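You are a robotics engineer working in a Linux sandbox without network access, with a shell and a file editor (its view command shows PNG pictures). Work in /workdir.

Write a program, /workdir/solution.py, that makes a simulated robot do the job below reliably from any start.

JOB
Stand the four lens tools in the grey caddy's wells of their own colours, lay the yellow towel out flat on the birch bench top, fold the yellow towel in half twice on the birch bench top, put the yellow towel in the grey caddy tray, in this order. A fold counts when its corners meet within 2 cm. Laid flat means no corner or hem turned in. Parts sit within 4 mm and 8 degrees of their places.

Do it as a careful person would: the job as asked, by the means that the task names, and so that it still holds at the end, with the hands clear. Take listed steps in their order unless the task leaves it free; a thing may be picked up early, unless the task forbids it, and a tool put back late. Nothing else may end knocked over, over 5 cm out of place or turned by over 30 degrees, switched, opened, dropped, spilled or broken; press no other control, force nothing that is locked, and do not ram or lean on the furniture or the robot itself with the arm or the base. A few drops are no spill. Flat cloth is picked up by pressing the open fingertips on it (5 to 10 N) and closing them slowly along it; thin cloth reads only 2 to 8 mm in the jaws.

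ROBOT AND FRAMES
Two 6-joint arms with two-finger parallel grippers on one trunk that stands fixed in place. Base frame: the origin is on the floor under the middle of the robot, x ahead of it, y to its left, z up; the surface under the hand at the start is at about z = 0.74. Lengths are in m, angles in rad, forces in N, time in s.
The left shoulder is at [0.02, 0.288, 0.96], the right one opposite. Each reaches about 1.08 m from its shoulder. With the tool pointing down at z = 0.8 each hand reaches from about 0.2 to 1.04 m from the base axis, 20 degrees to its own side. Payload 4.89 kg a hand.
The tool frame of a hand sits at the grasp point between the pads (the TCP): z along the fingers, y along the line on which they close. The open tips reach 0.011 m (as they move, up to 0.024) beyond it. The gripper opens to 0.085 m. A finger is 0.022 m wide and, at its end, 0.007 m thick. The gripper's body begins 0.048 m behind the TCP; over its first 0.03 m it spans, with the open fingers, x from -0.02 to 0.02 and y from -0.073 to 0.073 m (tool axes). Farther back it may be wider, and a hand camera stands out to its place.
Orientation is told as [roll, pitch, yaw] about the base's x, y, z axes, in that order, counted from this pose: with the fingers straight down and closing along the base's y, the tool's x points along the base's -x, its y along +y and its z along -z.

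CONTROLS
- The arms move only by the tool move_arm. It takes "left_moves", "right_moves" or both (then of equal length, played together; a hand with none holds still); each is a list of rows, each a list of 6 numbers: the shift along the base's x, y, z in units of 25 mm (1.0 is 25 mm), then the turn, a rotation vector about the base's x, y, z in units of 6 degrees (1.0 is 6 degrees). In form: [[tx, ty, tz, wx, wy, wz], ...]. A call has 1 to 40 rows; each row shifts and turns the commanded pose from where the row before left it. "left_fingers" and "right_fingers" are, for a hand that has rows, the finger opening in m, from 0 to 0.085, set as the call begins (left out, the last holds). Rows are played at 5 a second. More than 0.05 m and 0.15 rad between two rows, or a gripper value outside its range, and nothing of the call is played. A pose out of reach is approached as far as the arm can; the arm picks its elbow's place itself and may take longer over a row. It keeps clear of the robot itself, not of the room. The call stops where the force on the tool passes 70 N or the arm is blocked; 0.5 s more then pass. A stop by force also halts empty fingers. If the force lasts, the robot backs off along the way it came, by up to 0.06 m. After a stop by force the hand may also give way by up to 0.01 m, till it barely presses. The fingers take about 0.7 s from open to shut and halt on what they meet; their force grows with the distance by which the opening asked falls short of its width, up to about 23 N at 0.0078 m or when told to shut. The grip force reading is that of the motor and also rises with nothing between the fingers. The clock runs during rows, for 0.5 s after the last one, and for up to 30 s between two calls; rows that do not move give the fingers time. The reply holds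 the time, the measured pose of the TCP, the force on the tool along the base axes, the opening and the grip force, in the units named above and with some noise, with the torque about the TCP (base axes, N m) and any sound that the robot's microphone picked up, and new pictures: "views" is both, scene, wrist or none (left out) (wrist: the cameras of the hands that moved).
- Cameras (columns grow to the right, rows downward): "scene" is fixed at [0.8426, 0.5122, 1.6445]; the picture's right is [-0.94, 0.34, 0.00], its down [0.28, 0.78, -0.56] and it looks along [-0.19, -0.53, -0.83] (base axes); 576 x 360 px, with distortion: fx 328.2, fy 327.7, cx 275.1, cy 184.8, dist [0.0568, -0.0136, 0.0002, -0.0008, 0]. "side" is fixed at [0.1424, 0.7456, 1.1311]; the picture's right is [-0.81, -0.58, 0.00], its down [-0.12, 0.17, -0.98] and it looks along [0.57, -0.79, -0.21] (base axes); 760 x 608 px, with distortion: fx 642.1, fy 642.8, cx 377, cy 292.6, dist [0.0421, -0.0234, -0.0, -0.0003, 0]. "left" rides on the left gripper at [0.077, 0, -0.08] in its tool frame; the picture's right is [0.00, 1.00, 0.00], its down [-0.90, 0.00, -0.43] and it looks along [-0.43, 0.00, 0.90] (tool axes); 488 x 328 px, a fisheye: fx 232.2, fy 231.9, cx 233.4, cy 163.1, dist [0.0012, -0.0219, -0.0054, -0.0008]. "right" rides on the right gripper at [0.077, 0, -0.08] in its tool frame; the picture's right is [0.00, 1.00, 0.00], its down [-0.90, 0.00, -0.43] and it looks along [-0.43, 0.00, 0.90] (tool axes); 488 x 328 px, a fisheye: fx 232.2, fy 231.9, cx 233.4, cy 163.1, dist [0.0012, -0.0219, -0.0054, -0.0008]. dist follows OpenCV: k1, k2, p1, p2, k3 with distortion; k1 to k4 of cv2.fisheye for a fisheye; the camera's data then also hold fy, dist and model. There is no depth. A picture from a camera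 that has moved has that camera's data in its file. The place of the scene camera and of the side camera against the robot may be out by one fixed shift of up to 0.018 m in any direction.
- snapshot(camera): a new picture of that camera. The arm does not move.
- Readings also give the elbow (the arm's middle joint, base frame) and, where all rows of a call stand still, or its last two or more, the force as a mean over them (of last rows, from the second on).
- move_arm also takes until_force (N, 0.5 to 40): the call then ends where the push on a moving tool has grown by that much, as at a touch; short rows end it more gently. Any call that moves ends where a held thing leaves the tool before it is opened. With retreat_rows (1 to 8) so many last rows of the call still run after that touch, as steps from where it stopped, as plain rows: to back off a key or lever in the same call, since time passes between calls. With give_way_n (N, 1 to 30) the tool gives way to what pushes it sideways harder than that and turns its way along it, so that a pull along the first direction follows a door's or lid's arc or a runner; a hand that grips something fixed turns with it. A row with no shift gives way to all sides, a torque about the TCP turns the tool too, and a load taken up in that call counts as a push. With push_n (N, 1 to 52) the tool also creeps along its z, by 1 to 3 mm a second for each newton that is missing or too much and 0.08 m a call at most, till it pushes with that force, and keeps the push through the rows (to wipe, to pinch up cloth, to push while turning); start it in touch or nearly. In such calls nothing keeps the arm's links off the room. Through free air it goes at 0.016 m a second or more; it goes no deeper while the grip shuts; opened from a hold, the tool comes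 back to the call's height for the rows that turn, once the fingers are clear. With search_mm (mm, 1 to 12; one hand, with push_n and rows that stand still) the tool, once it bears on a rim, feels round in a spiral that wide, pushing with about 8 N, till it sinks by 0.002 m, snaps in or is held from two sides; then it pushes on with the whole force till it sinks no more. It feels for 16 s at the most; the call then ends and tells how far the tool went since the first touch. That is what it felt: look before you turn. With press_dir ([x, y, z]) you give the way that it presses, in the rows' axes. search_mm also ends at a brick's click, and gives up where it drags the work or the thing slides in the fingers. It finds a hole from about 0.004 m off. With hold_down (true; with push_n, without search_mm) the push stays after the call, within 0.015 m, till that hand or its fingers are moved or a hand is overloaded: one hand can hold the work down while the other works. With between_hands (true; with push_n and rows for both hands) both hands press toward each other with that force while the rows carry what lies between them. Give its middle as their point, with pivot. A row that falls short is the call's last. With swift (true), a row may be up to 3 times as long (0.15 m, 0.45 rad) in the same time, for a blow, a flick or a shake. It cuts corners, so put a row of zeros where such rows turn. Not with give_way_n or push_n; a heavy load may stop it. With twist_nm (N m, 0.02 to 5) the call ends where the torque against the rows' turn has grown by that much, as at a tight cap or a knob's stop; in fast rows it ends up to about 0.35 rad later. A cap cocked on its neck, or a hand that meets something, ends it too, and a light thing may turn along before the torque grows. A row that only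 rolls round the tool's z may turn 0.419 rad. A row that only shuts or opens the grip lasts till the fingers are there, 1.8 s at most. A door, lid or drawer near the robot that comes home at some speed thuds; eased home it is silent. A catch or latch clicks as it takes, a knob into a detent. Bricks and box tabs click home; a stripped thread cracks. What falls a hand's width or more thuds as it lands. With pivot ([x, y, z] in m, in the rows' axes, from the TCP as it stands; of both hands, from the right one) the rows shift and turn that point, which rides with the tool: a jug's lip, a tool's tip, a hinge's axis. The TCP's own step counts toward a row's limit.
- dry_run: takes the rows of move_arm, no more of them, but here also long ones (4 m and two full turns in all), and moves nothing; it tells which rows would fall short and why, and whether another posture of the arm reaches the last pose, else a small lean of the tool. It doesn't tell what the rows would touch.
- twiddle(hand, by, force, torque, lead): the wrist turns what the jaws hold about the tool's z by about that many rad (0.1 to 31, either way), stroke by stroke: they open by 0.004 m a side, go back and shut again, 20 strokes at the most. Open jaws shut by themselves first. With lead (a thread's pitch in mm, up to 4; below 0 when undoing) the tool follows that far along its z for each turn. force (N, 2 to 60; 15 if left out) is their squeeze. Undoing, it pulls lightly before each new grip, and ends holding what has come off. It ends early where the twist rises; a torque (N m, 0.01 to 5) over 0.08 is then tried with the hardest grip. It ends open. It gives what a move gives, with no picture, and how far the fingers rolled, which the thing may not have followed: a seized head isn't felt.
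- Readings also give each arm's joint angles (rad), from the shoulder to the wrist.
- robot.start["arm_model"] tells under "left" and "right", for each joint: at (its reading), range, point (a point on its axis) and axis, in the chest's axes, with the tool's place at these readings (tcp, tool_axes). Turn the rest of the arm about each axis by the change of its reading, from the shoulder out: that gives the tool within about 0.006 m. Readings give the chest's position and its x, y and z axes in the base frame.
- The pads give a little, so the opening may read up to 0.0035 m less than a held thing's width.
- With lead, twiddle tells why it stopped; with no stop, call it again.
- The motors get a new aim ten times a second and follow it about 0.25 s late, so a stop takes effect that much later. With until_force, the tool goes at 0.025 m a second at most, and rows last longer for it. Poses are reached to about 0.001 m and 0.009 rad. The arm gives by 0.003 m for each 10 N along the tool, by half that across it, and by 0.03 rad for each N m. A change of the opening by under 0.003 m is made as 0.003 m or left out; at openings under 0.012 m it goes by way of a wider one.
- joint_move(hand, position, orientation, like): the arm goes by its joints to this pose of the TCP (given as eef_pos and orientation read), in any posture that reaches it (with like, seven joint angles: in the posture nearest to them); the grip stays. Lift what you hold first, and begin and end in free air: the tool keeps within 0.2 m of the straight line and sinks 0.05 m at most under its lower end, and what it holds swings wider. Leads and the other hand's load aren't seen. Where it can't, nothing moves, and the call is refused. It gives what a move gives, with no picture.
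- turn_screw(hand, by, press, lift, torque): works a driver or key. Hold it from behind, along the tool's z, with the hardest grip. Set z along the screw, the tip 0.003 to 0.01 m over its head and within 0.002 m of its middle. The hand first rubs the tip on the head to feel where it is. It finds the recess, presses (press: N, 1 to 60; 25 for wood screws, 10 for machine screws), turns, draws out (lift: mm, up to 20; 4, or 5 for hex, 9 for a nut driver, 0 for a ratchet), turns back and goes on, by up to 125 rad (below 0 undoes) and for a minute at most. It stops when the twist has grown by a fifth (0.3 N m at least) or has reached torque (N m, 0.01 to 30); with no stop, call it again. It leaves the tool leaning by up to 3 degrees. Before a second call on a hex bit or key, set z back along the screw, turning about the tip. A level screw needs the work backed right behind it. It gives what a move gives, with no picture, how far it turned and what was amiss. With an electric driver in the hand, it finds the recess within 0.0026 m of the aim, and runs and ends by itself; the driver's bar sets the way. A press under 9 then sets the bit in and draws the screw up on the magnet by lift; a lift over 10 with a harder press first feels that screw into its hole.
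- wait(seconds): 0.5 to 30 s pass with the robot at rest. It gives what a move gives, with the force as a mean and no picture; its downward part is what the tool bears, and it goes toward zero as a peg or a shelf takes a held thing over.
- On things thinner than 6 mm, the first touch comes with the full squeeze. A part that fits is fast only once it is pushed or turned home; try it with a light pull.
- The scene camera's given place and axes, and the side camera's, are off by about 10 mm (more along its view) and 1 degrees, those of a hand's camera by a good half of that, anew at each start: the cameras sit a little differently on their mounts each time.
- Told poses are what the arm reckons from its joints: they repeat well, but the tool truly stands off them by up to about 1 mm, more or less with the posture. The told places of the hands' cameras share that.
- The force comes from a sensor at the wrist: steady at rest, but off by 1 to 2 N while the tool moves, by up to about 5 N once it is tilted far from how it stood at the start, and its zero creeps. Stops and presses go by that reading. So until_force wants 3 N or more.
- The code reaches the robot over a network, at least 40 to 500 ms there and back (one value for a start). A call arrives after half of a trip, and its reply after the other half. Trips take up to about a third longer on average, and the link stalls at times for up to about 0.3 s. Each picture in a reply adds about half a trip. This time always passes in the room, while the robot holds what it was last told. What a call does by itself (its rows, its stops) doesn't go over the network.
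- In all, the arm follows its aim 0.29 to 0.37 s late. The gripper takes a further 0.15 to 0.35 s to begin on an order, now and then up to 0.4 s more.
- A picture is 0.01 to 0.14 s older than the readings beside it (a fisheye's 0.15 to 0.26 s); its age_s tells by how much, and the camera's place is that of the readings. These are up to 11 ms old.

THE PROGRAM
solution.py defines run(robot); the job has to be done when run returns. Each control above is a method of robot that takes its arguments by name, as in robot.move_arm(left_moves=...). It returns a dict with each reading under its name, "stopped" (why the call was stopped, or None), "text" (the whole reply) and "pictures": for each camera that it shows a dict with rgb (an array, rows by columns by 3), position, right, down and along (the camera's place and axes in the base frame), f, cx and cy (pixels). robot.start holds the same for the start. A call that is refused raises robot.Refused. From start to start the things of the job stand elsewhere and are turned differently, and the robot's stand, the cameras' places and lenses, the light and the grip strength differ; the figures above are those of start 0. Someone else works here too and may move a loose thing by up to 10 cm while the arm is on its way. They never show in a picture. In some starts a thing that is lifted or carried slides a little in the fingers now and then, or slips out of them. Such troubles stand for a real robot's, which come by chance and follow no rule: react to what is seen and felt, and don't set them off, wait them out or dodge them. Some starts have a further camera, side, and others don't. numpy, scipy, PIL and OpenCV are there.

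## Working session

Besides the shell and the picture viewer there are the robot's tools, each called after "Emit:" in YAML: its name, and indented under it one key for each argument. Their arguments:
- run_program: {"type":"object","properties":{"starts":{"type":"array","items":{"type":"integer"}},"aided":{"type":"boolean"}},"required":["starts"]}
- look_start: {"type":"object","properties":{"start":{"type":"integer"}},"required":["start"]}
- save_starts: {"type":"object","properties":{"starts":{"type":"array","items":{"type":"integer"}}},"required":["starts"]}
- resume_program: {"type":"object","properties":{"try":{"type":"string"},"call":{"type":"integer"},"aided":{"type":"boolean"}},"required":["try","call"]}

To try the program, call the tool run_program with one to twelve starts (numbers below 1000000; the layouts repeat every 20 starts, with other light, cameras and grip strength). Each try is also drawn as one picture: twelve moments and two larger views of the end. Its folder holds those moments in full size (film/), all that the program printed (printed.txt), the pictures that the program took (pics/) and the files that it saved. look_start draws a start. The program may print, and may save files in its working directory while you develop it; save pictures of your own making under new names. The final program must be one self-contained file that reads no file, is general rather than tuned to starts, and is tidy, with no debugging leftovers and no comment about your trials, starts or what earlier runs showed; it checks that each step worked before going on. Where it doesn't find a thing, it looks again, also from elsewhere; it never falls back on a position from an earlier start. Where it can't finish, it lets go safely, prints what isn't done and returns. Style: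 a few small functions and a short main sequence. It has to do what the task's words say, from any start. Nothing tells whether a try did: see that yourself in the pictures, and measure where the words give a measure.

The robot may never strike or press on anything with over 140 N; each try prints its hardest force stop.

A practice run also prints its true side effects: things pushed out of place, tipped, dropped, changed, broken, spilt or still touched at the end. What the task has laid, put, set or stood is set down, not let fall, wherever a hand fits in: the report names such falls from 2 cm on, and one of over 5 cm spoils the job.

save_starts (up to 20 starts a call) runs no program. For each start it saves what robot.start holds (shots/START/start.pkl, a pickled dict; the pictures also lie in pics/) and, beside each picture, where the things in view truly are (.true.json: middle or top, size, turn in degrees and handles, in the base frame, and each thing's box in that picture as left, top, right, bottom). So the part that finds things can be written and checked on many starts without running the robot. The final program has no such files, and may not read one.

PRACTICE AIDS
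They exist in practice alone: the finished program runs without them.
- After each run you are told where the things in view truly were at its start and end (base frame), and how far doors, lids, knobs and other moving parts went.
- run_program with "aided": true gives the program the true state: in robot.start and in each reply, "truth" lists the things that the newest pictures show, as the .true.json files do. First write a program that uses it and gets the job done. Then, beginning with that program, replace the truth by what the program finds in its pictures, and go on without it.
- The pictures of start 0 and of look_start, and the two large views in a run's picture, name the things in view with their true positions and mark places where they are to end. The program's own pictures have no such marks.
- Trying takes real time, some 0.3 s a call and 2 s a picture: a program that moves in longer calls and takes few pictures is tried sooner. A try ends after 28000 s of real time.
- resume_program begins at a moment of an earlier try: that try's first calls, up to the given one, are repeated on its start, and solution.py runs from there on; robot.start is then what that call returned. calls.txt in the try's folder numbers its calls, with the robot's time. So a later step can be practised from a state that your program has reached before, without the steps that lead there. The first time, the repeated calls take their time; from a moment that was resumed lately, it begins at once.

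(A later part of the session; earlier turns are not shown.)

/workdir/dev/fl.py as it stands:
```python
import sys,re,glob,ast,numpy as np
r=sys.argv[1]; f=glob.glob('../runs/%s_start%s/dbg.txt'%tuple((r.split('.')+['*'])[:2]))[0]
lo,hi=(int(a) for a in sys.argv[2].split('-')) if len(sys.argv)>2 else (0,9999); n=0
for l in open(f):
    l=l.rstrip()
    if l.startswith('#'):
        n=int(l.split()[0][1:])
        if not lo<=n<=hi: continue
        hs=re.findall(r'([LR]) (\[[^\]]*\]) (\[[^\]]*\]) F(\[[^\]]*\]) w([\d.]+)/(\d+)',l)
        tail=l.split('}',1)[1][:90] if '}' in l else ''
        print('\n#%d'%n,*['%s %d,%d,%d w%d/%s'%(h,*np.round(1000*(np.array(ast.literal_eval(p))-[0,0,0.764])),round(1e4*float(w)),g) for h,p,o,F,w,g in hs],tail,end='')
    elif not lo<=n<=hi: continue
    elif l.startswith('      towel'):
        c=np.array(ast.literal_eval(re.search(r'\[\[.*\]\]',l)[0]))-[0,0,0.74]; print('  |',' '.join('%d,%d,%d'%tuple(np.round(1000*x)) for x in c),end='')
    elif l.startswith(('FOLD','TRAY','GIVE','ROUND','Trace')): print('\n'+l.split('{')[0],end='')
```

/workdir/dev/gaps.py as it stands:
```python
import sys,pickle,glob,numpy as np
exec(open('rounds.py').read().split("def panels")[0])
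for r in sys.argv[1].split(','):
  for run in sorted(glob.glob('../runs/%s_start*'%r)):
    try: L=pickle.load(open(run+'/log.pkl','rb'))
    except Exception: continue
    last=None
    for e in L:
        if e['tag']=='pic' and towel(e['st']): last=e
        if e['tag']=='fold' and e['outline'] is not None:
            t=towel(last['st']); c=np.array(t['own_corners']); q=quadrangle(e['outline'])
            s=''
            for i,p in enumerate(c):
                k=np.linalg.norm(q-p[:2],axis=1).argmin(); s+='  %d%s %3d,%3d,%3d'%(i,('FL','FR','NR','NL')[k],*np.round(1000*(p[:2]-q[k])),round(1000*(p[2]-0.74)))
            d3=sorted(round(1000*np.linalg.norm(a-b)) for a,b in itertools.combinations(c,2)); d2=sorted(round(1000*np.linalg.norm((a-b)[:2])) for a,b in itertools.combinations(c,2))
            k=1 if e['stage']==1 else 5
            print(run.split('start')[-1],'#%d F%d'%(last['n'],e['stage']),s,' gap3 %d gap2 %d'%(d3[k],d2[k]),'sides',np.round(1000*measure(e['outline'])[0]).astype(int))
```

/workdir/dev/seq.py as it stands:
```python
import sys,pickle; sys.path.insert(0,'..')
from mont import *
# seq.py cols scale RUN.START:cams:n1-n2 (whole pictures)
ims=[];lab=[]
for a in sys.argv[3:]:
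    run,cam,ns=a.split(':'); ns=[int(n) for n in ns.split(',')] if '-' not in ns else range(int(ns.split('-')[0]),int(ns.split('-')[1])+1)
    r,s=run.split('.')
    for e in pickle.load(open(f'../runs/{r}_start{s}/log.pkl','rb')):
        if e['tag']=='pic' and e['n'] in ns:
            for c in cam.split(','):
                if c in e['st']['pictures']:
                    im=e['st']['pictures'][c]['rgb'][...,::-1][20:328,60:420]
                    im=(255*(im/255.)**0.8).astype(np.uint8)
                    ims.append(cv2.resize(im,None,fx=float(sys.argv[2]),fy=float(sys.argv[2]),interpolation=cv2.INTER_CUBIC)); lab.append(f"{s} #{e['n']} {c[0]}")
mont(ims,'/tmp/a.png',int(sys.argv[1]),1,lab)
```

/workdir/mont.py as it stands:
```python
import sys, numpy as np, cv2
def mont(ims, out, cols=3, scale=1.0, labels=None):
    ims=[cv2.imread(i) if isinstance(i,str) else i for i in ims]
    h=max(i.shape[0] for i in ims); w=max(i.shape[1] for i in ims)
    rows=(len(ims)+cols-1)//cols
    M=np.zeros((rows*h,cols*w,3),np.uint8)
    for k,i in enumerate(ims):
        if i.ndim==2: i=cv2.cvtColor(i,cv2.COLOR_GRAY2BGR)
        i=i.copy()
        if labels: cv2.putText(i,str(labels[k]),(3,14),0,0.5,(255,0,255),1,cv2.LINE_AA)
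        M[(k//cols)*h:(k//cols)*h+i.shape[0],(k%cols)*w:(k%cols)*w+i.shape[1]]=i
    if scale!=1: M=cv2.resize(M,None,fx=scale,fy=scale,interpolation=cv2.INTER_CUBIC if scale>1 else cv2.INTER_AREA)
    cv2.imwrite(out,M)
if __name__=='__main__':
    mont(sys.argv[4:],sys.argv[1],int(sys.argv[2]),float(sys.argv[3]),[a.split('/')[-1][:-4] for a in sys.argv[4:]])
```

Emit:
run_program:
  starts: [90,92,93,95,96,97,98,102,105,107,109,110]
  aided: true

```text
start 90: the program crashed; ended at 445 s after 192 calls; force stops 0; side effects: none; picture: runs/046_start90/film.png
truly, at the start (base frame, m): blue spray bottle middle [0.482, -0.062, 0.787], turned -42.0 degrees; red blower middle [0.511, -0.243, 0.796], turned -138.0 degrees; green swab tube middle [0.58, -0.303, 0.78], turned 119.0 degrees; orange brush middle [0.521, -0.114, 0.781], turned -93.0 degrees; yellow towel middle [0.641, 0.177, 0.757], its own corners [[0.675, 0.184, 0.741], [0.739, 0.126, 0.746], [0.539, 0.121, 0.741], [0.573, 0.253, 0.741]], 29% lying open; birch bench top top [0.803, 0.35, 0.74], turned -90.0 degrees; grey caddy tray top [0.745, -0.15, 0.744], turned -90.0 degrees; grey caddy middle [0.717, -0.15, 0.753], turned -90.0 degrees; teal t-shirt middle [0.692, 0.563, 0.784], its own corners (two of the hem, then the upper outer ends) [[0.598, 0.555, 0.743], [0.702, 0.581, 0.742], [0.611, 0.434, 0.752], [0.623, 0.622, 0.741]], the middle of its top edge [0.802, 0.531, 0.745], 12% lying open
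truly, at the end (base frame, m): blue spray bottle middle [0.604, -0.065, 0.791], turned -42.0 degrees; red blower middle [0.604, -0.127, 0.8], turned 177.0 degrees; green swab tube middle [0.605, -0.185, 0.784], turned 149.0 degrees; orange brush middle [0.604, -0.237, 0.785], turned -49.0 degrees; yellow towel middle [0.75, -0.135, 0.75], its own corners [[0.818, -0.055, 0.745], [0.754, -0.081, 0.745], [0.84, -0.074, 0.746], [0.839, -0.076, 0.745]], 27% lying open; birch bench top top [0.803, 0.35, 0.74], turned -90.0 degrees; grey caddy tray top [0.745, -0.15, 0.744], turned -90.0 degrees; grey caddy middle [0.717, -0.15, 0.753], turned -90.0 degrees; teal t-shirt middle [0.692, 0.563, 0.784], its own corners (two of the hem, then the upper outer ends) [[0.598, 0.555, 0.743], [0.702, 0.581, 0.742], [0.611, 0.434, 0.752], [0.623, 0.622, 0.741]], the middle of its top edge [0.802, 0.531, 0.745], 12% lying open
Traceback (most recent call last):
  File "solution.py", line 1255, in run
    _run(_Spy(robot))
    ~~~~^^^^^^^^^^^^^
  File "solution.py", line 1212, in run
    if finish(rig, bench, spread_towel(rig, bench, rng)):
                          ~~~~~~~~~~~~^^^^^^^^^^^^^^^^^
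  File "solution.py", line 1042, in spread_towel
    shake_out(rig, view, outline, bench, rng)
    ~~~~~~~~~^^^^^^^^^^^^^^^^^^^^^^^^^^^^^^^^
  File "solution.py", line 940, in shake_out
    if take(rig, {hand: way}):
       ~~~~^^^^^^^^^^^^^^^^^^
  File "solution.py", line 830, in take
    shifts = {h: shift for h, p in plans.items() if (shift := edge_shift(rig.view(h), p.edge)) is not None}
                                                              ~~~~~~~~~~^^^^^^^^^^^^^^^^^^^^^
  File "solution.py", line 802, in edge_shift
    shift, share = slide(view, mask, points, normals, span, span / 12, lambda d: d * np.outer(stay, stay).reshape(-1, 1))
                   ~~~~~^^^^^^^^^^^^^^^^^^^^^^^^^^^^^^^^^^^^^^^^^^^^^^^^^^^^^^^^^^^^^^^^^^^^^^^^^^^^^^^^^^^^^^^^^^^^^^^^^
  File "solution.py", line 170, in slide
    scores = merit(sample(image, pixels - normals) - sample(image, pixels + normals)).mean(axis=1)
                   ~~~~~~^^^^^^^^^^^^^^^^^^^^^^^^^
  File "solution.py", line 97, in sample
    flat = np.asarray(pixels, np.float32).reshape(-1, pixels.shape[-2], 2)
ValueError: cannot reshape array of size 0 into shape (0,2)

start 92: the program ran to its end; ended at 455 s after 187 calls; force stops 0; side effects: none; picture: runs/046_start92/film.png
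truly, at the start (base frame, m): blue spray bottle middle [0.636, -0.338, 0.787], turned -2.0 degrees; red blower middle [0.602, -0.072, 0.796], turned -89.0 degrees; green swab tube middle [0.633, -0.249, 0.78], turned -162.0 degrees; orange brush middle [0.624, -0.15, 0.781], turned -59.0 degrees; yellow towel middle [0.742, 0.198, 0.759], its own corners [[0.767, 0.215, 0.741], [0.849, 0.204, 0.758], [0.697, 0.101, 0.741], [0.665, 0.23, 0.742]], 24% lying open; birch bench top top [0.902, 0.3, 0.74], turned -90.0 degrees; grey caddy tray top [0.845, -0.2, 0.744], turned -90.0 degrees; grey caddy middle [0.817, -0.2, 0.753], turned -90.0 degrees
truly, at the end (base frame, m): blue spray bottle middle [0.704, -0.117, 0.791], turned -2.0 degrees; red blower middle [0.705, -0.176, 0.8], turned -45.0 degrees; green swab tube middle [0.705, -0.236, 0.784], turned -117.0 degrees; orange brush middle [0.703, -0.288, 0.785], turned -58.0 degrees; yellow towel middle [0.851, -0.192, 0.749], its own corners [[0.923, -0.131, 0.745], [0.921, -0.118, 0.745], [0.928, -0.116, 0.746], [0.922, -0.107, 0.745]], 26% lying open; birch bench top top [0.902, 0.3, 0.74], turned -90.0 degrees; grey caddy tray top [0.845, -0.2, 0.744], turned -90.0 degrees; grey caddy middle [0.817, -0.2, 0.753], turned -90.0 degrees; teal t-shirt middle [0.791, 0.513, 0.784], its own corners (two of the hem, then the upper outer ends) [[0.698, 0.505, 0.743], [0.802, 0.531, 0.742], [0.711, 0.384, 0.752], [0.723, 0.572, 0.741]], the middle of its top edge [0.902, 0.481, 0.745], 12% lying open

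start 93: the program ran to its end; ended at 452 s after 194 calls; force stops 0; side effects: none; picture: runs/046_start93/film.png
truly, at the start (base frame, m): blue spray bottle middle [0.558, -0.304, 0.787], turned 125.0 degrees; red blower middle [0.545, 0.035, 0.796], turned 28.0 degrees; green swab tube middle [0.626, -0.359, 0.78], turned -171.0 degrees; orange brush middle [0.547, -0.11, 0.781], turned -106.0 degrees; yellow towel middle [0.677, 0.148, 0.76], its own corners [[0.706, 0.153, 0.741], [0.783, 0.115, 0.749], [0.581, 0.117, 0.741], [0.59, 0.189, 0.741]], 27% lying open; birch bench top top [0.853, 0.3, 0.74], turned -90.0 degrees; grey caddy tray top [0.795, -0.2, 0.744], turned -90.0 degrees; teal t-shirt middle [0.742, 0.513, 0.784], its own corners (two of the hem, then the upper outer ends) [[0.648, 0.505, 0.743], [0.752, 0.531, 0.742], [0.661, 0.384, 0.752], [0.673, 0.572, 0.741]], the middle of its top edge [0.852, 0.481, 0.745], 12% lying open; grey caddy middle [0.767, -0.2, 0.753], turned -90.0 degrees
truly, at the end (base frame, m): blue spray bottle middle [0.655, -0.116, 0.791], turned 125.0 degrees; red blower middle [0.653, -0.175, 0.8], turned -16.0 degrees; green swab tube middle [0.653, -0.236, 0.784], turned 144.0 degrees; orange brush middle [0.655, -0.288, 0.785], turned -120.0 degrees; yellow towel middle [0.794, -0.184, 0.752], its own corners [[0.871, -0.103, 0.75], [0.872, -0.105, 0.748], [0.754, -0.234, 0.745], [0.869, -0.105, 0.751]], 27% lying open; birch bench top top [0.853, 0.3, 0.74], turned -90.0 degrees; grey caddy tray top [0.795, -0.2, 0.744], turned -90.0 degrees; grey caddy middle [0.767, -0.2, 0.753], turned -90.0 degrees; teal t-shirt middle [0.742, 0.513, 0.784], its own corners (two of the hem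, then the upper outer ends) [[0.648, 0.505, 0.743], [0.752, 0.531, 0.742], [0.661, 0.384, 0.752], [0.673, 0.572, 0.741]], the middle of its top edge [0.852, 0.481, 0.745], 12% lying open

start 95: the program ran to its end; ended at 416 s after 174 calls; force stops 0; side effects: none; picture: runs/046_start95/film.png
truly, at the start (base frame, m): blue spray bottle middle [0.539, 0.073, 0.787], turned 121.0 degrees; red blower middle [0.566, -0.055, 0.796], turned -99.0 degrees; green swab tube middle [0.547, -0.256, 0.78], turned -64.0 degrees; orange brush middle [0.588, -0.157, 0.781], turned -117.0 degrees; yellow towel middle [0.761, 0.135, 0.757], its own corners [[0.784, 0.139, 0.741], [0.867, 0.099, 0.743], [0.645, 0.084, 0.741], [0.645, 0.186, 0.742]], 29% lying open; birch bench top top [0.852, 0.35, 0.74], turned -90.0 degrees; grey caddy tray top [0.795, -0.15, 0.744], turned -90.0 degrees; grey caddy middle [0.767, -0.15, 0.753], turned -90.0 degrees; teal t-shirt middle [0.742, 0.563, 0.784], its own corners (two of the hem, then the upper outer ends) [[0.648, 0.555, 0.743], [0.752, 0.581, 0.742], [0.661, 0.434, 0.752], [0.673, 0.622, 0.741]], the middle of its top edge [0.852, 0.531, 0.745], 12% lying open
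truly, at the end (base frame, m): blue spray bottle middle [0.654, -0.067, 0.791], turned 121.0 degrees; red blower middle [0.654, -0.126, 0.8], turned -144.0 degrees; green swab tube middle [0.655, -0.187, 0.784], turned -18.0 degrees; orange brush middle [0.655, -0.238, 0.785], turned -117.0 degrees; yellow towel middle [0.798, -0.145, 0.749], its own corners [[0.865, -0.065, 0.748], [0.872, -0.071, 0.747], [0.87, -0.072, 0.745], [0.869, -0.069, 0.749]], 26% lying open; birch bench top top [0.852, 0.35, 0.74], turned -90.0 degrees; grey caddy tray top [0.795, -0.15, 0.744], turned -90.0 degrees; grey caddy middle [0.767, -0.15, 0.753], turned -90.0 degrees; teal t-shirt middle [0.742, 0.563, 0.784], its own corners (two of the hem, then the upper outer ends) [[0.648, 0.555, 0.743], [0.752, 0.581, 0.742], [0.661, 0.434, 0.752], [0.673, 0.622, 0.741]], the middle of its top edge [0.852, 0.531, 0.745], 12% lying open

start 96: the program ran to its end; ended at 396 s after 176 calls; force stops 0; side effects: none; picture: runs/046_start96/film.png
truly, at the start (base frame, m): blue spray bottle middle [0.528, -0.285, 0.787], turned 103.0 degrees; red blower middle [0.563, -0.187, 0.796], turned -171.0 degrees; green swab tube middle [0.556, -0.424, 0.78], turned -49.0 degrees; orange brush middle [0.574, -0.279, 0.781], turned -81.0 degrees; yellow towel middle [0.747, 0.037, 0.758], its own corners [[0.779, 0.071, 0.741], [0.858, 0.046, 0.755], [0.679, -0.035, 0.741], [0.65, 0.106, 0.742]], 32% lying open; birch bench top top [0.852, 0.2, 0.74], turned -90.0 degrees; grey caddy tray top [0.795, -0.3, 0.744], turned -90.0 degrees; grey caddy middle [0.767, -0.3, 0.753], turned -90.0 degrees; teal t-shirt middle [0.742, 0.413, 0.784], its own corners (two of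 the hem, then the upper outer ends) [[0.648, 0.405, 0.743], [0.752, 0.431, 0.742], [0.661, 0.284, 0.752], [0.673, 0.472, 0.741]], the middle of its top edge [0.852, 0.381, 0.745], 12% lying open
truly, at the end (base frame, m): blue spray bottle middle [0.654, -0.216, 0.791], turned 103.0 degrees; red blower middle [0.655, -0.275, 0.8], turned 146.0 degrees; green swab tube middle [0.655, -0.337, 0.784], turned -5.0 degrees; orange brush middle [0.654, -0.389, 0.785], turned -81.0 degrees; yellow towel middle [0.799, -0.295, 0.749], its own corners [[0.874, -0.209, 0.749], [0.871, -0.228, 0.746], [0.871, -0.232, 0.745], [0.872, -0.208, 0.75]], 27% lying open; birch bench top top [0.852, 0.2, 0.74], turned -90.0 degrees; grey caddy tray top [0.795, -0.3, 0.744], turned -90.0 degrees; grey caddy middle [0.767, -0.3, 0.753], turned -90.0 degrees; teal t-shirt middle [0.742, 0.412, 0.784], its own corners (two of the hem, then the upper outer ends) [[0.648, 0.405, 0.743], [0.752, 0.431, 0.742], [0.668, 0.276, 0.75], [0.673, 0.472, 0.741]], the middle of its top edge [0.852, 0.381, 0.745], 12% lying open; folded teal t-shirt middle [0.734, 0.696, 0.769], turned -89.0 degrees; folded teal t-shirt middle [0.751, 0.701, 0.749], turned -91.0 degrees

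start 97: the program ran to its end; ended at 485 s after 206 calls; force stops 0; side effects: none; picture: runs/046_start97/film.png
truly, at the start (base frame, m): blue spray bottle middle [0.62, -0.241, 0.787], turned -90.0 degrees; red blower middle [0.626, -0.099, 0.796], turned -94.0 degrees; green swab tube middle [0.611, -0.304, 0.78], turned 60.0 degrees; orange brush middle [0.639, -0.165, 0.781], turned -110.0 degrees; yellow towel middle [0.707, 0.179, 0.757], its own corners [[0.732, 0.197, 0.741], [0.818, 0.189, 0.748], [0.632, 0.134, 0.741], [0.561, 0.206, 0.746]], 31% lying open; birch bench top top [0.902, 0.3, 0.74], turned -90.0 degrees; grey caddy tray top [0.845, -0.2, 0.744], turned -90.0 degrees; grey caddy middle [0.817, -0.2, 0.753], turned -90.0 degrees
truly, at the end (base frame, m): blue spray bottle middle [0.704, -0.117, 0.791], turned -90.0 degrees; red blower middle [0.704, -0.177, 0.8], turned -50.0 degrees; green swab tube middle [0.704, -0.237, 0.784], turned 75.0 degrees; orange brush middle [0.704, -0.29, 0.785], turned -110.0 degrees; yellow towel middle [0.845, -0.193, 0.749], its own corners [[0.92, -0.118, 0.751], [0.915, -0.122, 0.745], [0.915, -0.117, 0.745], [0.92, -0.118, 0.746]], 25% lying open; birch bench top top [0.902, 0.3, 0.74], turned -90.0 degrees; grey caddy tray top [0.845, -0.2, 0.744], turned -90.0 degrees; grey caddy middle [0.817, -0.2, 0.753], turned -90.0 degrees; teal t-shirt middle [0.791, 0.513, 0.784], its own corners (two of the hem, then the upper outer ends) [[0.698, 0.505, 0.743], [0.802, 0.531, 0.742], [0.711, 0.384, 0.752], [0.723, 0.572, 0.741]], the middle of its top edge [0.902, 0.481, 0.745], 12% lying open

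start 98: the program ran to its end; ended at 587 s after 220 calls; force stops 0; side effects: none; picture: runs/046_start98/film.png
truly, at the start (base frame, m): blue spray bottle middle [0.447, -0.237, 0.787], turned 105.0 degrees; red blower middle [0.459, -0.072, 0.796], turned 54.0 degrees; green swab tube middle [0.541, -0.351, 0.78], turned -100.0 degrees; orange brush middle [0.473, -0.162, 0.781], turned -114.0 degrees; yellow towel middle [0.582, 0.198, 0.756], its own corners [[0.618, 0.196, 0.741], [0.672, 0.136, 0.745], [0.499, 0.199, 0.741], [0.46, 0.272, 0.741]], 32% lying open; birch bench top top [0.753, 0.3, 0.74], turned -90.0 degrees; grey caddy tray top [0.695, -0.2, 0.744], turned -90.0 degrees; grey caddy middle [0.667, -0.2, 0.753], turned -90.0 degrees; teal t-shirt middle [0.642, 0.513, 0.784], its own corners (two of the hem, then the upper outer ends) [[0.548, 0.505, 0.743], [0.652, 0.531, 0.742], [0.561, 0.384, 0.752], [0.573, 0.572, 0.741]], the middle of its top edge [0.752, 0.481, 0.745], 12% lying open
truly, at the end (base frame, m): blue spray bottle middle [0.554, -0.116, 0.791], turned 104.0 degrees; red blower middle [0.555, -0.176, 0.8], turned 100.0 degrees; green swab tube middle [0.555, -0.236, 0.784], turned -85.0 degrees; orange brush middle [0.555, -0.287, 0.785], turned -84.0 degrees; yellow towel middle [0.694, -0.186, 0.75], its own corners [[0.765, -0.104, 0.745], [0.761, -0.109, 0.745], [0.764, -0.128, 0.745], [0.761, -0.096, 0.745]], 26% lying open; birch bench top top [0.753, 0.3, 0.74], turned -90.0 degrees; grey caddy tray top [0.695, -0.2, 0.744], turned -90.0 degrees; grey caddy middle [0.667, -0.2, 0.753], turned -90.0 degrees; teal t-shirt middle [0.642, 0.513, 0.784], its own corners (two of the hem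, then the upper outer ends) [[0.548, 0.505, 0.743], [0.652, 0.531, 0.742], [0.561, 0.384, 0.752], [0.573, 0.572, 0.741]], the middle of its top edge [0.752, 0.481, 0.745], 12% lying open; folded teal t-shirt middle [0.634, 0.796, 0.769], turned -89.0 degrees; folded teal t-shirt middle [0.651, 0.801, 0.749], turned -91.0 degrees

start 102: the program ran to its end; ended at 384 s after 165 calls; force stops 0; side effects: none; picture: runs/046_start102/film.png
truly, at the start (base frame, m): blue spray bottle middle [0.581, -0.375, 0.787], turned 29.0 degrees; red blower middle [0.516, -0.244, 0.796], turned 41.0 degrees; green swab tube middle [0.515, -0.105, 0.78], turned -79.0 degrees; orange brush middle [0.496, -0.152, 0.781], turned -84.0 degrees; yellow towel middle [0.654, 0.147, 0.758], its own corners [[0.68, 0.182, 0.741], [0.768, 0.156, 0.756], [0.586, 0.022, 0.741], [0.56, 0.18, 0.741]], 28% lying open; birch bench top top [0.802, 0.3, 0.74], turned -90.0 degrees; grey caddy tray top [0.745, -0.2, 0.744], turned -90.0 degrees; grey caddy middle [0.717, -0.2, 0.753], turned -90.0 degrees
truly, at the end (base frame, m): blue spray bottle middle [0.604, -0.116, 0.791], turned 32.0 degrees; red blower middle [0.604, -0.177, 0.8], turned -4.0 degrees; green swab tube middle [0.603, -0.236, 0.784], turned -124.0 degrees; orange brush middle [0.604, -0.287, 0.785], turned -84.0 degrees; yellow towel middle [0.752, -0.191, 0.748], its own corners [[0.833, -0.122, 0.747], [0.83, -0.116, 0.752], [0.828, -0.124, 0.745], [0.824, -0.117, 0.745]], 25% lying open; birch bench top top [0.802, 0.3, 0.74], turned -90.0 degrees; grey caddy tray top [0.745, -0.2, 0.744], turned -90.0 degrees; grey caddy middle [0.717, -0.2, 0.753], turned -90.0 degrees; teal t-shirt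 middle [0.692, 0.513, 0.784], its own corners (two of the hem, then the upper outer ends) [[0.598, 0.505, 0.743], [0.702, 0.531, 0.742], [0.611, 0.384, 0.752], [0.623, 0.572, 0.741]], the middle of its top edge [0.802, 0.481, 0.745], 12% lying open; folded teal t-shirt middle [0.684, 0.796, 0.769], turned -89.0 degrees

start 105: the program ran to its end; ended at 549 s after 194 calls; force stops 0; side effects: none; picture: runs/046_start105/film.png
truly, at the start (base frame, m): blue spray bottle middle [0.498, -0.359, 0.787], turned -147.0 degrees; red blower middle [0.517, -0.24, 0.796], turned -113.0 degrees; green swab tube middle [0.528, -0.421, 0.78], turned -19.0 degrees; orange brush middle [0.544, -0.307, 0.781], turned -71.0 degrees; yellow towel middle [0.67, 0.032, 0.76], its own corners [[0.704, 0.076, 0.741], [0.78, 0.033, 0.76], [0.614, -0.057, 0.741], [0.579, 0.068, 0.741]], 28% lying open; birch bench top top [0.802, 0.15, 0.74], turned -90.0 degrees; grey caddy tray top [0.745, -0.35, 0.744], turned -90.0 degrees; grey caddy middle [0.717, -0.35, 0.753], turned -90.0 degrees; teal t-shirt middle [0.692, 0.363, 0.784], its own corners (two of the hem, then the upper outer ends) [[0.598, 0.355, 0.743], [0.702, 0.381, 0.742], [0.611, 0.234, 0.752], [0.623, 0.422, 0.741]], the middle of its top edge [0.802, 0.331, 0.745], 12% lying open
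truly, at the end (base frame, m): blue spray bottle middle [0.604, -0.267, 0.791], turned -147.0 degrees; red blower middle [0.605, -0.327, 0.8], turned -157.0 degrees; green swab tube middle [0.605, -0.387, 0.784], turned -49.0 degrees; orange brush middle [0.605, -0.438, 0.785], turned -71.0 degrees; yellow towel middle [0.646, 0.033, 0.741], its own corners [[0.796, -0.129, 0.742], [0.489, -0.114, 0.752], [0.489, 0.19, 0.744], [0.777, 0.158, 0.748]], 99% lying open; birch bench top top [0.802, 0.15, 0.74], turned -90.0 degrees; grey caddy tray top [0.745, -0.35, 0.744], turned -90.0 degrees; grey caddy middle [0.717, -0.35, 0.753], turned -90.0 degrees

start 107: the program ran to its end; ended at 543 s after 214 calls; force stops 0; side effects: none; picture: runs/046_start107/film.png
truly, at the start (base frame, m): blue spray bottle middle [0.64, -0.453, 0.787], turned -164.0 degrees; red blower middle [0.596, -0.245, 0.796], turned -165.0 degrees; green swab tube middle [0.58, -0.427, 0.78], turned 161.0 degrees; orange brush middle [0.636, -0.331, 0.781], turned -130.0 degrees; yellow towel middle [0.738, 0.058, 0.758], its own corners [[0.756, 0.068, 0.741], [0.841, 0.018, 0.758], [0.65, -0.002, 0.741], [0.621, 0.106, 0.741]], 28% lying open; birch bench top top [0.902, 0.15, 0.74], turned -90.0 degrees; grey caddy tray top [0.845, -0.35, 0.744], turned -90.0 degrees; teal t-shirt middle [0.792, 0.363, 0.784], its own corners (two of the hem, then the upper outer ends) [[0.698, 0.355, 0.743], [0.802, 0.381, 0.742], [0.711, 0.234, 0.752], [0.723, 0.422, 0.741]], the middle of its top edge [0.902, 0.331, 0.745], 12% lying open; grey caddy middle [0.817, -0.35, 0.753], turned -90.0 degrees
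truly, at the end (base frame, m): blue spray bottle middle [0.704, -0.266, 0.791], turned -163.0 degrees; red blower middle [0.704, -0.326, 0.8], turned 150.0 degrees; green swab tube middle [0.704, -0.385, 0.784], turned -154.0 degrees; orange brush middle [0.705, -0.438, 0.785], turned -130.0 degrees; yellow towel middle [0.845, -0.346, 0.749], its own corners [[0.913, -0.262, 0.747], [0.919, -0.28, 0.745], [0.913, -0.269, 0.745], [0.917, -0.266, 0.747]], 26% lying open; birch bench top top [0.902, 0.15, 0.74], turned -90.0 degrees; grey caddy tray top [0.845, -0.35, 0.744], turned -90.0 degrees; grey caddy middle [0.817, -0.35, 0.753], turned -90.0 degrees; teal t-shirt middle [0.792, 0.363, 0.784], its own corners (two of the hem, then the upper outer ends) [[0.698, 0.355, 0.743], [0.802, 0.381, 0.742], [0.711, 0.234, 0.752], [0.723, 0.422, 0.741]], the middle of its top edge [0.902, 0.331, 0.745], 12% lying open; folded teal t-shirt middle [0.784, 0.646, 0.769], turned -89.0 degrees; folded teal t-shirt middle [0.801, 0.651, 0.749], turned -91.0 degrees

start 109: the program ran to its end; ended at 524 s after 222 calls; force stops 0; side effects: none; picture: runs/046_start109/film.png
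truly, at the start (base frame, m): blue spray bottle middle [0.629, -0.163, 0.787], turned 62.0 degrees; red blower middle [0.636, -0.045, 0.796], turned 4.0 degrees; green swab tube middle [0.669, -0.275, 0.78], turned -94.0 degrees; orange brush middle [0.646, -0.097, 0.781], turned -94.0 degrees; yellow towel middle [0.849, 0.174, 0.756], its own corners [[0.881, 0.179, 0.741], [0.942, 0.126, 0.746], [0.766, 0.16, 0.741], [0.747, 0.224, 0.741]], 28% lying open; birch bench top top [0.952, 0.3, 0.74], turned -90.0 degrees; grey caddy tray top [0.895, -0.2, 0.744], turned -90.0 degrees; teal t-shirt middle [0.842, 0.513, 0.784], its own corners (two of the hem, then the upper outer ends) [[0.748, 0.505, 0.743], [0.852, 0.531, 0.742], [0.761, 0.384, 0.752], [0.773, 0.572, 0.741]], the middle of its top edge [0.952, 0.481, 0.745], 12% lying open; grey caddy middle [0.867, -0.2, 0.753], turned -90.0 degrees
truly, at the end (base frame, m): blue spray bottle middle [0.754, -0.116, 0.791], turned 62.0 degrees; red blower middle [0.754, -0.175, 0.8], turned -40.0 degrees; green swab tube middle [0.755, -0.237, 0.784], turned -139.0 degrees; orange brush middle [0.755, -0.289, 0.785], turned -94.0 degrees; yellow towel middle [0.682, 0.2, 0.75], its own corners [[0.67, 0.286, 0.764], [0.763, 0.252, 0.741], [0.806, 0.081, 0.761], [0.672, 0.102, 0.748]], 45% lying open; birch bench top top [0.952, 0.3, 0.74], turned -90.0 degrees; grey caddy tray top [0.895, -0.2, 0.744], turned -90.0 degrees; grey caddy middle [0.867, -0.2, 0.753], turned -90.0 degrees

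start 110: the program ran to its end; ended at 396 s after 166 calls; force stops 0; side effects: none; picture: runs/046_start110/film.png
truly, at the start (base frame, m): blue spray bottle middle [0.482, -0.062, 0.787], turned -42.0 degrees; red blower middle [0.512, -0.243, 0.796], turned -138.0 degrees; green swab tube middle [0.581, -0.303, 0.78], turned 119.0 degrees; orange brush middle [0.521, -0.114, 0.781], turned -93.0 degrees; yellow towel middle [0.641, 0.178, 0.757], its own corners [[0.675, 0.184, 0.741], [0.739, 0.126, 0.746], [0.539, 0.121, 0.741], [0.573, 0.253, 0.741]], 29% lying open; birch bench top top [0.802, 0.35, 0.74], turned -90.0 degrees; grey caddy tray top [0.745, -0.15, 0.744], turned -90.0 degrees; grey caddy middle [0.717, -0.15, 0.753], turned -90.0 degrees; teal t-shirt middle [0.691, 0.563, 0.784], its own corners (two of the hem, then the upper outer ends) [[0.598, 0.555, 0.743], [0.702, 0.581, 0.742], [0.611, 0.434, 0.752], [0.623, 0.622, 0.741]], the middle of its top edge [0.802, 0.531, 0.745], 12% lying open
truly, at the end (base frame, m): blue spray bottle middle [0.604, -0.067, 0.791], turned -38.0 degrees; red blower middle [0.604, -0.127, 0.8], turned 176.0 degrees; green swab tube middle [0.605, -0.185, 0.784], turned 149.0 degrees; orange brush middle [0.604, -0.238, 0.785], turned -49.0 degrees; yellow towel middle [0.75, -0.139, 0.751], its own corners [[0.828, -0.061, 0.745], [0.699, -0.224, 0.754], [0.825, -0.05, 0.747], [0.829, -0.061, 0.747]], 26% lying open; birch bench top top [0.802, 0.35, 0.74], turned -90.0 degrees; grey caddy tray top [0.745, -0.15, 0.744], turned -90.0 degrees; grey caddy middle [0.717, -0.15, 0.753], turned -90.0 degrees; teal t-shirt middle [0.691, 0.563, 0.784], its own corners (two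 of the hem, then the upper outer ends) [[0.598, 0.555, 0.743], [0.702, 0.581, 0.742], [0.611, 0.434, 0.752], [0.623, 0.622, 0.741]], the middle of its top edge [0.802, 0.531, 0.745], 12% lying open
```

```bash
cd /workdir/dev; python3 st.py 046 | cut -c1-200 | grep -v "^ *feet([0-9 ]*)$"; python3 gaps.py 046; grep "REPORT slant" ../runs/046*/dbg.txt | sed 's/.*start//; s/.dbg.*slant//' | tr '\n' ';'
```

```text
90:  o... g. b. r. feet(1 4 3 1) 0.28 D 0.37 D 0.47 D 0.68 1.00* 0.99*
     FOLD1 t=344 sides 157 283 155 282 gaps 6 12 3 6 [5, 11], 0.755 0 {}
     FOLD2 t=376 sides 161 154 157 156 gaps 6 17 0 2 [4, 35, 39, 144, 165, 168], 0.775 0 {}
     feet(1 4 3 1) tray True [0.0048, 0.0181] 0.0137
     FOLD2 t=429 sides 161 158 157 175 gaps 17 4 5 16 [2, 29, 30, 69, 85, 86], 0.772 0 {}
     0.27 Traceback (most recent call last):
92:  o... g. b. r. feet(0 3 2 1) 0.24 D 0.31 D 0.53 D 0.82 0.99* 0.99*
     FOLD1 t=364 sides 159 286 159 298 gaps 3 1 2 8 [12, 14], 0.751 0 {}
     FOLD2 t=397 sides 159 158 159 160 gaps 1 3 2 3 [7, 8, 9, 22, 28, 28], 0.764 0 {}
     feet(1 3 2 2) tray True [0.0039, 0.0106] 0.0059
     FOLD2 t=451 sides 161 160 160 158 gaps 6 4 4 6 [7, 11, 11, 13, 16, 24], 0.769 0 {}
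93:  o. g. b. r. feet(2 2 3 1) 0.27 D 0.68 0.75 miss D 0.84 D 0.89 1.03 1.03*
     FOLD1 t=364 sides 159 287 164 307 gaps 4 4 1 9 [3, 32], 0.755 0 {}
     FOLD2 t=395 sides 161 161 162 164 gaps 9 7 5 4 [7, 11, 17, 190, 195, 196], 0.774 0 {}
     feet(1 2 2 0) tray True [-0.0025, 0.0178] 0.0144
     FOLD2 t=447 sides 160 155 165 154 gaps 1 5 4 4 [3, 3, 4, 173, 175, 176], 0.769 0 {}
95:  o. g. b. r. feet(2 3 2 1) 0.28 D 0.65 0.73 D 0.84 1.02* 1.02*
     FOLD1 t=324 sides 156 296 160 319 gaps 13 8 5 5 [17, 34], 0.754 0 {}
     FOLD2 t=357 sides 157 161 162 161 gaps 6 1 2 2 [11, 12, 18, 18, 21, 22], 0.761 0 {}
     feet(1 3 2 0) tray True [-0.0033, 0.006] 0.0044
     FOLD2 t=411 sides 153 156 152 159 gaps 6 1 0 2 [3, 4, 5, 6, 9, 9], 0.769 0 {}
96:  o..... g. b. r. feet(2 4 2 1) 0.31 D 0.73 0.87 D 0.83 1.01*
     FOLD1 t=309 sides 161 314 158 317 gaps 4 3 4 4 [7, 19], 0.75 0 {}
     FOLD2 t=340 sides 159 161 161 159 gaps 4 4 2 3 [5, 9, 14, 15, 17, 19], 0.763 0 {}
     feet(2 4 3 1) tray True [-0.0016, 0.0088] 0.0122
     FOLD2 t=391 sides 164 155 163 161 gaps 2 6 1 6 [2, 4, 19, 20, 24, 25], 0.767 0 {}
97:  o.. g... b. r. feet(3 2 3 0) 0.30 D 0.55 D 0.79 1.01 1.01 miss D 0.83 1.01* 1.02*
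     FOLD1 t=397 sides 159 290 158 286 gaps 4 2 4 3 [12, 16], 0.757 0 {}
     FOLD2 t=429 sides 161 160 160 156 gaps 6 5 3 1 [5, 13, 13, 20, 22, 24], 0.764 0 {}
     feet(2 2 3 0) tray True [-0.0034, 0.0028] 0.0064
     FOLD2 t=480 sides 156 157 146 161 gaps 3 2 2 4 [5, 5, 5, 6, 8, 9], 0.769 0 {}
98:  o. g. b. r. feet(2 3 2 2) 0.31 miss D 0.40 0.24 D 0.31 D 0.55 D 0.86 1.02* 1.02*
     FOLD1 t=480 sides 161 284 160 297 gaps 2 3 1 6 [9, 20], 0.753 0 {}
     FOLD2 t=519 sides 157 158 162 159 gaps 2 2 3 3 [6, 7, 11, 61, 64, 65], 0.771 0 {}
     feet(2 4 2 1) tray True [-0.007, 0.0187] 0.0127
     FOLD2 t=581 sides 168 150 154 157 gaps 8 4 1 4 [6, 9, 13, 19, 24, 32], 0.77 0 {}
102:  o. g. b. r. feet(1 3 2 1) 0.26 D 0.54 D 0.84 1.02*
     FOLD1 t=293 sides 160 303 158 308 gaps 5 2 2 9 [2, 9], 0.752 0 {}
     FOLD2 t=326 sides 162 155 162 164 gaps 8 3 2 4 [4, 7, 9, 10, 13, 13], 0.759 0 {}
     feet(1 2 2 0) tray True [0.0038, 0.0071] 0.0071
     FOLD2 t=379 sides 157 154 154 164 gaps 6 2 1 8 [6, 8, 8, 9, 10, 11], 0.763 0 {}
105:  o. g... b. r. feet(0 3 2 1) 0.27 D 0.32 D 0.48 D 0.84 1.00 1.01 D 0.98 1.01 1.01 D 0.75 0.99 1.00 GIVEUP time
107:  o. g. b. r. feet(1 2 2 1) 0.28 D 0.57 D 0.46 D 0.68 miss D 0.71 D 0.85 1.01* 1.02*
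     FOLD1 t=446 sides 160 288 161 308 gaps 2 2 2 8 [16, 16], 0.755 0 {}
     FOLD2 t=481 sides 158 156 163 157 gaps 3 2 4 3 [7, 9, 11, 27, 31, 37], 0.766 0 {}
     feet(1 2 1 1) tray True [-0.0051, 0.0078] 0.007
     FOLD2 t=538 sides 159 156 150 157 gaps 6 1 1 4 [5, 6, 7, 13, 14, 19], 0.765 0 {}
109:  o. g. b. r. feet(1 4 2 1) 0.28 0.21 D 0.47 D 0.51 D 0.54 D 0.45 D 0.29 D 0.35 D 0.41 D 0.59 D 0.64 D 0.44 GIVEUP time
110:  o. g.. b. r. feet(1 3 2 2) 0.28 D 0.57 D 0.78 1.01*
     FOLD1 t=301 sides 159 285 159 286 gaps 1 2 1 4 [6, 7], 0.751 0 {}
     FOLD2 t=335 sides 158 157 161 157 gaps 1 2 4 6 [3, 19, 21, 192, 202, 202], 0.766 0 {}
     feet(2 3 3 1) tray True [0.0071, 0.0108] 0.006
     FOLD2 t=390 sides 163 153 161 156 gaps 3 14 15 7 [2, 12, 12, 208, 209, 215], 0.784 0 {}
102 #115 F1   0FL  -2, -6,  2  1FL  -4, -7,  1  2NL  -7, -7,-17  3NL  -6, -3, -9  gap3 9 gap2 4 sides [160 303 157 308]
102 #134 F2   0FL  -7, -4,  4  1FL  -5, -6,  1  2FL  -9, -9,  8  3FL   0,-13, 11  gap3 13 gap2 11 sides [162 155 162 164]
102 #163 F3   0FL  -1, -8,  7  1FL  -4, -2, 12  2FL  -6,-10,  5  3FL -10, -3,  5  gap3 11 gap2 10 sides [157 154 154 164]
107 #171 F1   0FL   2, -6,  1  1NL   7, -5,-24  2NL  -2, -2,-11  3FL  -4, -2, 15  gap3 16 gap2 9 sides [160 288 161 308]
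107 #187 F2   0FL   1, -4,  1  1FL -23,-16, 26  2FL  -3, -8, 10  3FL  -3, -1,  8  gap3 37 gap2 27 sides [158 156 163 157]
107 #212 F3   0FL  -3,  0,  7  1FL   3,-18,  5  2FL  -3, -7,  5  3FL   1, -4,  7  gap3 19 gap2 19 sides [159 156 150 157]
110 #116 F1   0NL  -9, -4,-23  1NL  -9, -9,-28  2FL   5, -5,  1  3FL   1, -1,  2  gap3 7 gap2 6 sides [159 285 159 286]
110 #135 F2   0FL  -6, -7, 19  1NR   9, 19, 15  2FL   4, -4,  1  3FL   2, -2,  2  gap3 202 gap2 202 sides [158 157 161 157]
110 #164 F3   0FL   4,-11,  5  1NR  17, -4, 14  2FL   1,  0,  7  3FL   5,-11,  7  gap3 215 gap2 215 sides [163 153 161 156]
90 #140 F1   0NL -19,-14,-26  1NL -12, -7,-31  2FL   1, -8,  1  3FL  -4, -8,  3  gap3 11 gap2 10 sides [157 283 155 282]
90 #159 F2   0FL -19,-22, 31  1NR  33, 35, 19  2FL   0, -7,  1  3FL  -4, -7,  3  gap3 168 gap2 167 sides [161 154 157 156]
90 #188 F3   0FL -23,  3,  5  1FL -87,-23,  5  2FL  -1,-16,  6  3FL  -2,-18,  5  gap3 86 gap2 86 sides [161 158 157 175]
92 #144 F1   0NL  -3, -9,-27  1NL  -6, -1,-16  2FL   0, -5, 11  3FL  -7, -7,  1  gap3 14 gap2 9 sides [159 286 159 298]
92 #160 F2   0FL -17,-10, 24  1FL  -3, -3,  9  2FL   3, -1,  7  3FL  -3, -4,  1  gap3 28 gap2 22 sides [159 158 159 160]
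92 #185 F3   0FL  -4,-22,  5  1FL  -6, -9,  5  2FL   1, -7,  6  3FL  -5,  2,  5  gap3 24 gap2 24 sides [161 160 160 158]
93 #151 F1   0FL  -3, -4,  4  1NL  -7,-12,-11  2NL  14,-17,-35  3FL  -6, -5,  3  gap3 32 gap2 22 sides [159 287 164 307]
93 #167 F2   0FL  -9, -2,  1  1FL  -2,-11,  1  2NR  -3, 42, 16  3FL -16, -2,  2  gap3 196 gap2 195 sides [161 161 162 164]
93 #192 F3   0FL   4,  3, 10  1FL   5,  1,  8  2NR  37, 28,  5  3FL   2,  1, 11  gap3 176 gap2 176 sides [160 155 165 154]
95 #131 F1   0FL   1,-13,  2  1NL   5, -2,  6  2NL  13, -8,-26  3FL -11, -1,  3  gap3 34 gap2 17 sides [156 297 160 319]
95 #147 F2   0FL  -3,-14,  1  1FL  -5, -3,  4  2FL  -5, -8, 21  3FL -16, -2,  3  gap3 22 gap2 18 sides [157 161 161 161]
95 #172 F3   0FL  -7,  1,  8  1FL   0, -5,  7  2FL  -2, -6,  5  3FL  -3, -3,  9  gap3 9 gap2 9 sides [153 156 152 159]
96 #133 F1   0FL  -2, -3,  3  1NL  -1,  2,  4  2NL  -4, -3,-14  3FL  -8, -5,  1  gap3 19 gap2 6 sides [161 313 158 317]
96 #149 F2   0FL   0, -1,  2  1FL -18,  0,  7  2FL -13, -4, 13  3FL  -5, -3,  1  gap3 19 gap2 18 sides [159 161 161 159]
96 #174 F3   0FL   0, -2,  9  1FL  -3,-21,  6  2FL  -3,-25,  5  3FL  -2, -1, 10  gap3 25 gap2 24 sides [164 155 163 161]
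97 #163 F1   0FL   0, -7,  4  1NL -12, -8,-27  2NL -19, -3,-19  3FL  -9, -8, 17  gap3 16 gap2 9 sides [159 290 158 286]
97 #179 F2   0FL  -8, -5,  2  1FL -12,-13, 24  2FL   3, -8,  9  3FL  -9, -3,  7  gap3 24 gap2 16 sides [161 160 160 156]
97 #204 F3   0FL  -1,  0, 11  1FL  -6, -4,  5  2FL  -6,  1,  5  3FL  -1,  0,  6  gap3 9 gap2 6 sides [156 157 146 161]
98 #169 F1   0FL  -2, -5, 10  1NL  -8, -4,-17  2NL   5, -9,-32  3FL  -4, -6,  1  gap3 20 gap2 14 sides [161 284 160 297]
98 #188 F2   0FL   0, -3,  8  1FL  -3, -6, 12  2FL -63,-17,  8  3FL  -1, -4,  1  gap3 65 gap2 65 sides [157 158 162 159]
98 #218 F3   0FL   0,-10,  5  1FL  -4,-15,  5  2FL  -1,-34,  5  3FL  -4, -2,  5  gap3 32 gap2 32 sides [169 150 154 157]
102 38;102 42;107 50;107 58;110 35;110 42;90 35;90 42;92 50;92 58;93 50;93 58;95 50;95 58;96 50;96 58;97 50;97 58;98 35;98 35;
```

```bash
cd /workdir/dev; python3 fl.py 046.110 116-135 | cut -c1-200; python3 fl.py 046.93 151-167| cut -c1-200; python3 seq.py 7 0.72 046.110:left,right:123-131 046.93:left,right:154-160
```

```text
#116 L 642,160,282 w852/0 R 436,-250,256 w848/0 
FOLD1 [0.1589, 0.2847, 0.1592, 0.2863] [0.0011, 0.0024, 0.0007, 0.0041] ('TRUE', [6, 7], 0.751) [0] 
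#117 L 465,226,87 w852/0 R 465,105,87 w848/0 
#122 L 447,225,-25 w852/0 R 447,104,-24 w848/0 
#123 L 482,226,-25 w852/0 R 483,105,-25 w848/0   | 449,241,-22 452,238,-29 741,238,1 737,242,2
#124 L 466,228,-10 w553/0 R 466,102,-10 w549/0   | 450,239,-8 458,235,-31 741,238,1 737,242,2
#125 L 453,228,1 w283/0 R 453,101,1 w279/0   | 450,239,7 459,234,-26 741,238,1 737,242,2
#126 L 441,230,3 w23/26 R 441,101,3 w32/26   | 449,240,15 459,220,-44 728,234,1 724,237,2
#127 L 392,229,128 w23/26 R 392,101,129 w29/26   | 395,240,139 363,109,39 605,229,1 601,233,2
#128 L 443,218,107 w23/26 R 450,90,107 w29/26   | 443,229,117 425,95,17 605,229,1 600,233,2
#129 L 488,219,82 w23/26 R 495,91,82 w29/26   | 486,230,93 438,90,4 603,229,1 599,233,2
#130 L 528,218,49 w23/26 R 535,90,49 w29/26   | 522,229,61 439,88,9 603,229,1 599,233,2
#131 L 556,218,24 w23/26 R 564,90,24 w29/26   | 548,229,38 452,89,14 603,229,1 599,233,2
#132 L 571,218,10 w23/26 R 577,91,10 w29/26   | 561,229,25 462,87,14 603,230,1 598,234,2
#133 L 571,218,11 w300/0 R 577,91,10 w300/0   | 566,224,34 462,87,15 604,230,1 600,233,4
#134 L 599,230,39 w304/0 R 605,79,38 w300/0   | 595,227,19 462,88,15 605,230,1 603,232,2
#135 L 582,154,281 w852/0 R 377,-250,257 w852/0 
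FOLD2 [0.1577, 0.1571, 0.1607, 0.1568] [0.0006, 0.0022, 0.0042, 0.0059] ('TRUE', [3, 19, 21, 192, 202, 202], 0.766) [0] 

#151 L 692,104,283 w852/0 R 487,-275,256 w852/0   | 788,187,4 477,180,-11 498,175,-35 785,186,3
FOLD1 [0.1593, 0.2873, 0.1636, 0.3068] [0.0039, 0.0035, 0.0008, 0.0094] ('TRUE', [3, 32], 0.755) [0] 
#152 L 516,174,87 w852/0 R 516,49,87 w852/0 
#154 L 489,174,-34 w852/0 R 488,49,-35 w852/0 
#155 L 525,172,-36 w852/0 R 524,50,-35 w852/0 
#156 L 509,175,-19 w552/0 R 509,47,-18 w552/0   | 788,187,4 483,176,-7 510,175,-33 785,186,3
#157 L 497,177,-6 w284/0 R 498,46,-6 w284/0   | 788,187,4 486,169,19 509,174,-31 785,186,3
#158 L 488,177,-1 w16/34 R 488,46,-1 w112/34   | 782,182,4 483,174,27 517,169,-43 779,181,3
#159 L 443,176,129 w16/34 R 444,46,129 w112/34   | 661,185,4 441,173,159 431,64,11 658,185,3
#160 L 510,171,119 w16/34 R 515,43,119 w112/34   | 661,185,4 510,168,150 493,59,4 658,185,3
#161 L 559,172,92 w16/34 R 564,44,93 w112/33   | 661,185,4 560,169,123 503,53,-12 658,185,3
#162 L 604,172,56 w16/34 R 608,43,56 w112/34   | 661,185,4 607,169,86 504,59,-13 658,185,3
#163 L 635,171,28 w16/34 R 639,43,27 w108/34   | 661,185,4 640,168,57 504,61,3 658,185,3
#164 L 651,172,12 w16/33 R 654,44,13 w108/34   | 661,186,5 655,169,41 515,61,15 658,185,4
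#165 L 650,172,12 w296/0 R 655,43,13 w300/0   | 666,186,1 666,170,32 514,62,15 659,186,1
#166 L 678,183,40 w296/0 R 682,32,41 w300/0   | 667,186,1 674,177,1 515,64,15 660,186,2
#167 L 648,107,281 w852/0 R 442,-272,256 w852/0   | 667,186,1 674,177,1 515,64,16 660,186,2
FOLD2 [0.1609, 0.1612, 0.1619, 0.1639] [0.0092, 0.0069, 0.005, 0.0043] ('TRUE', [7, 11, 17, 190, 195, 196], 0.774) [0] 
```

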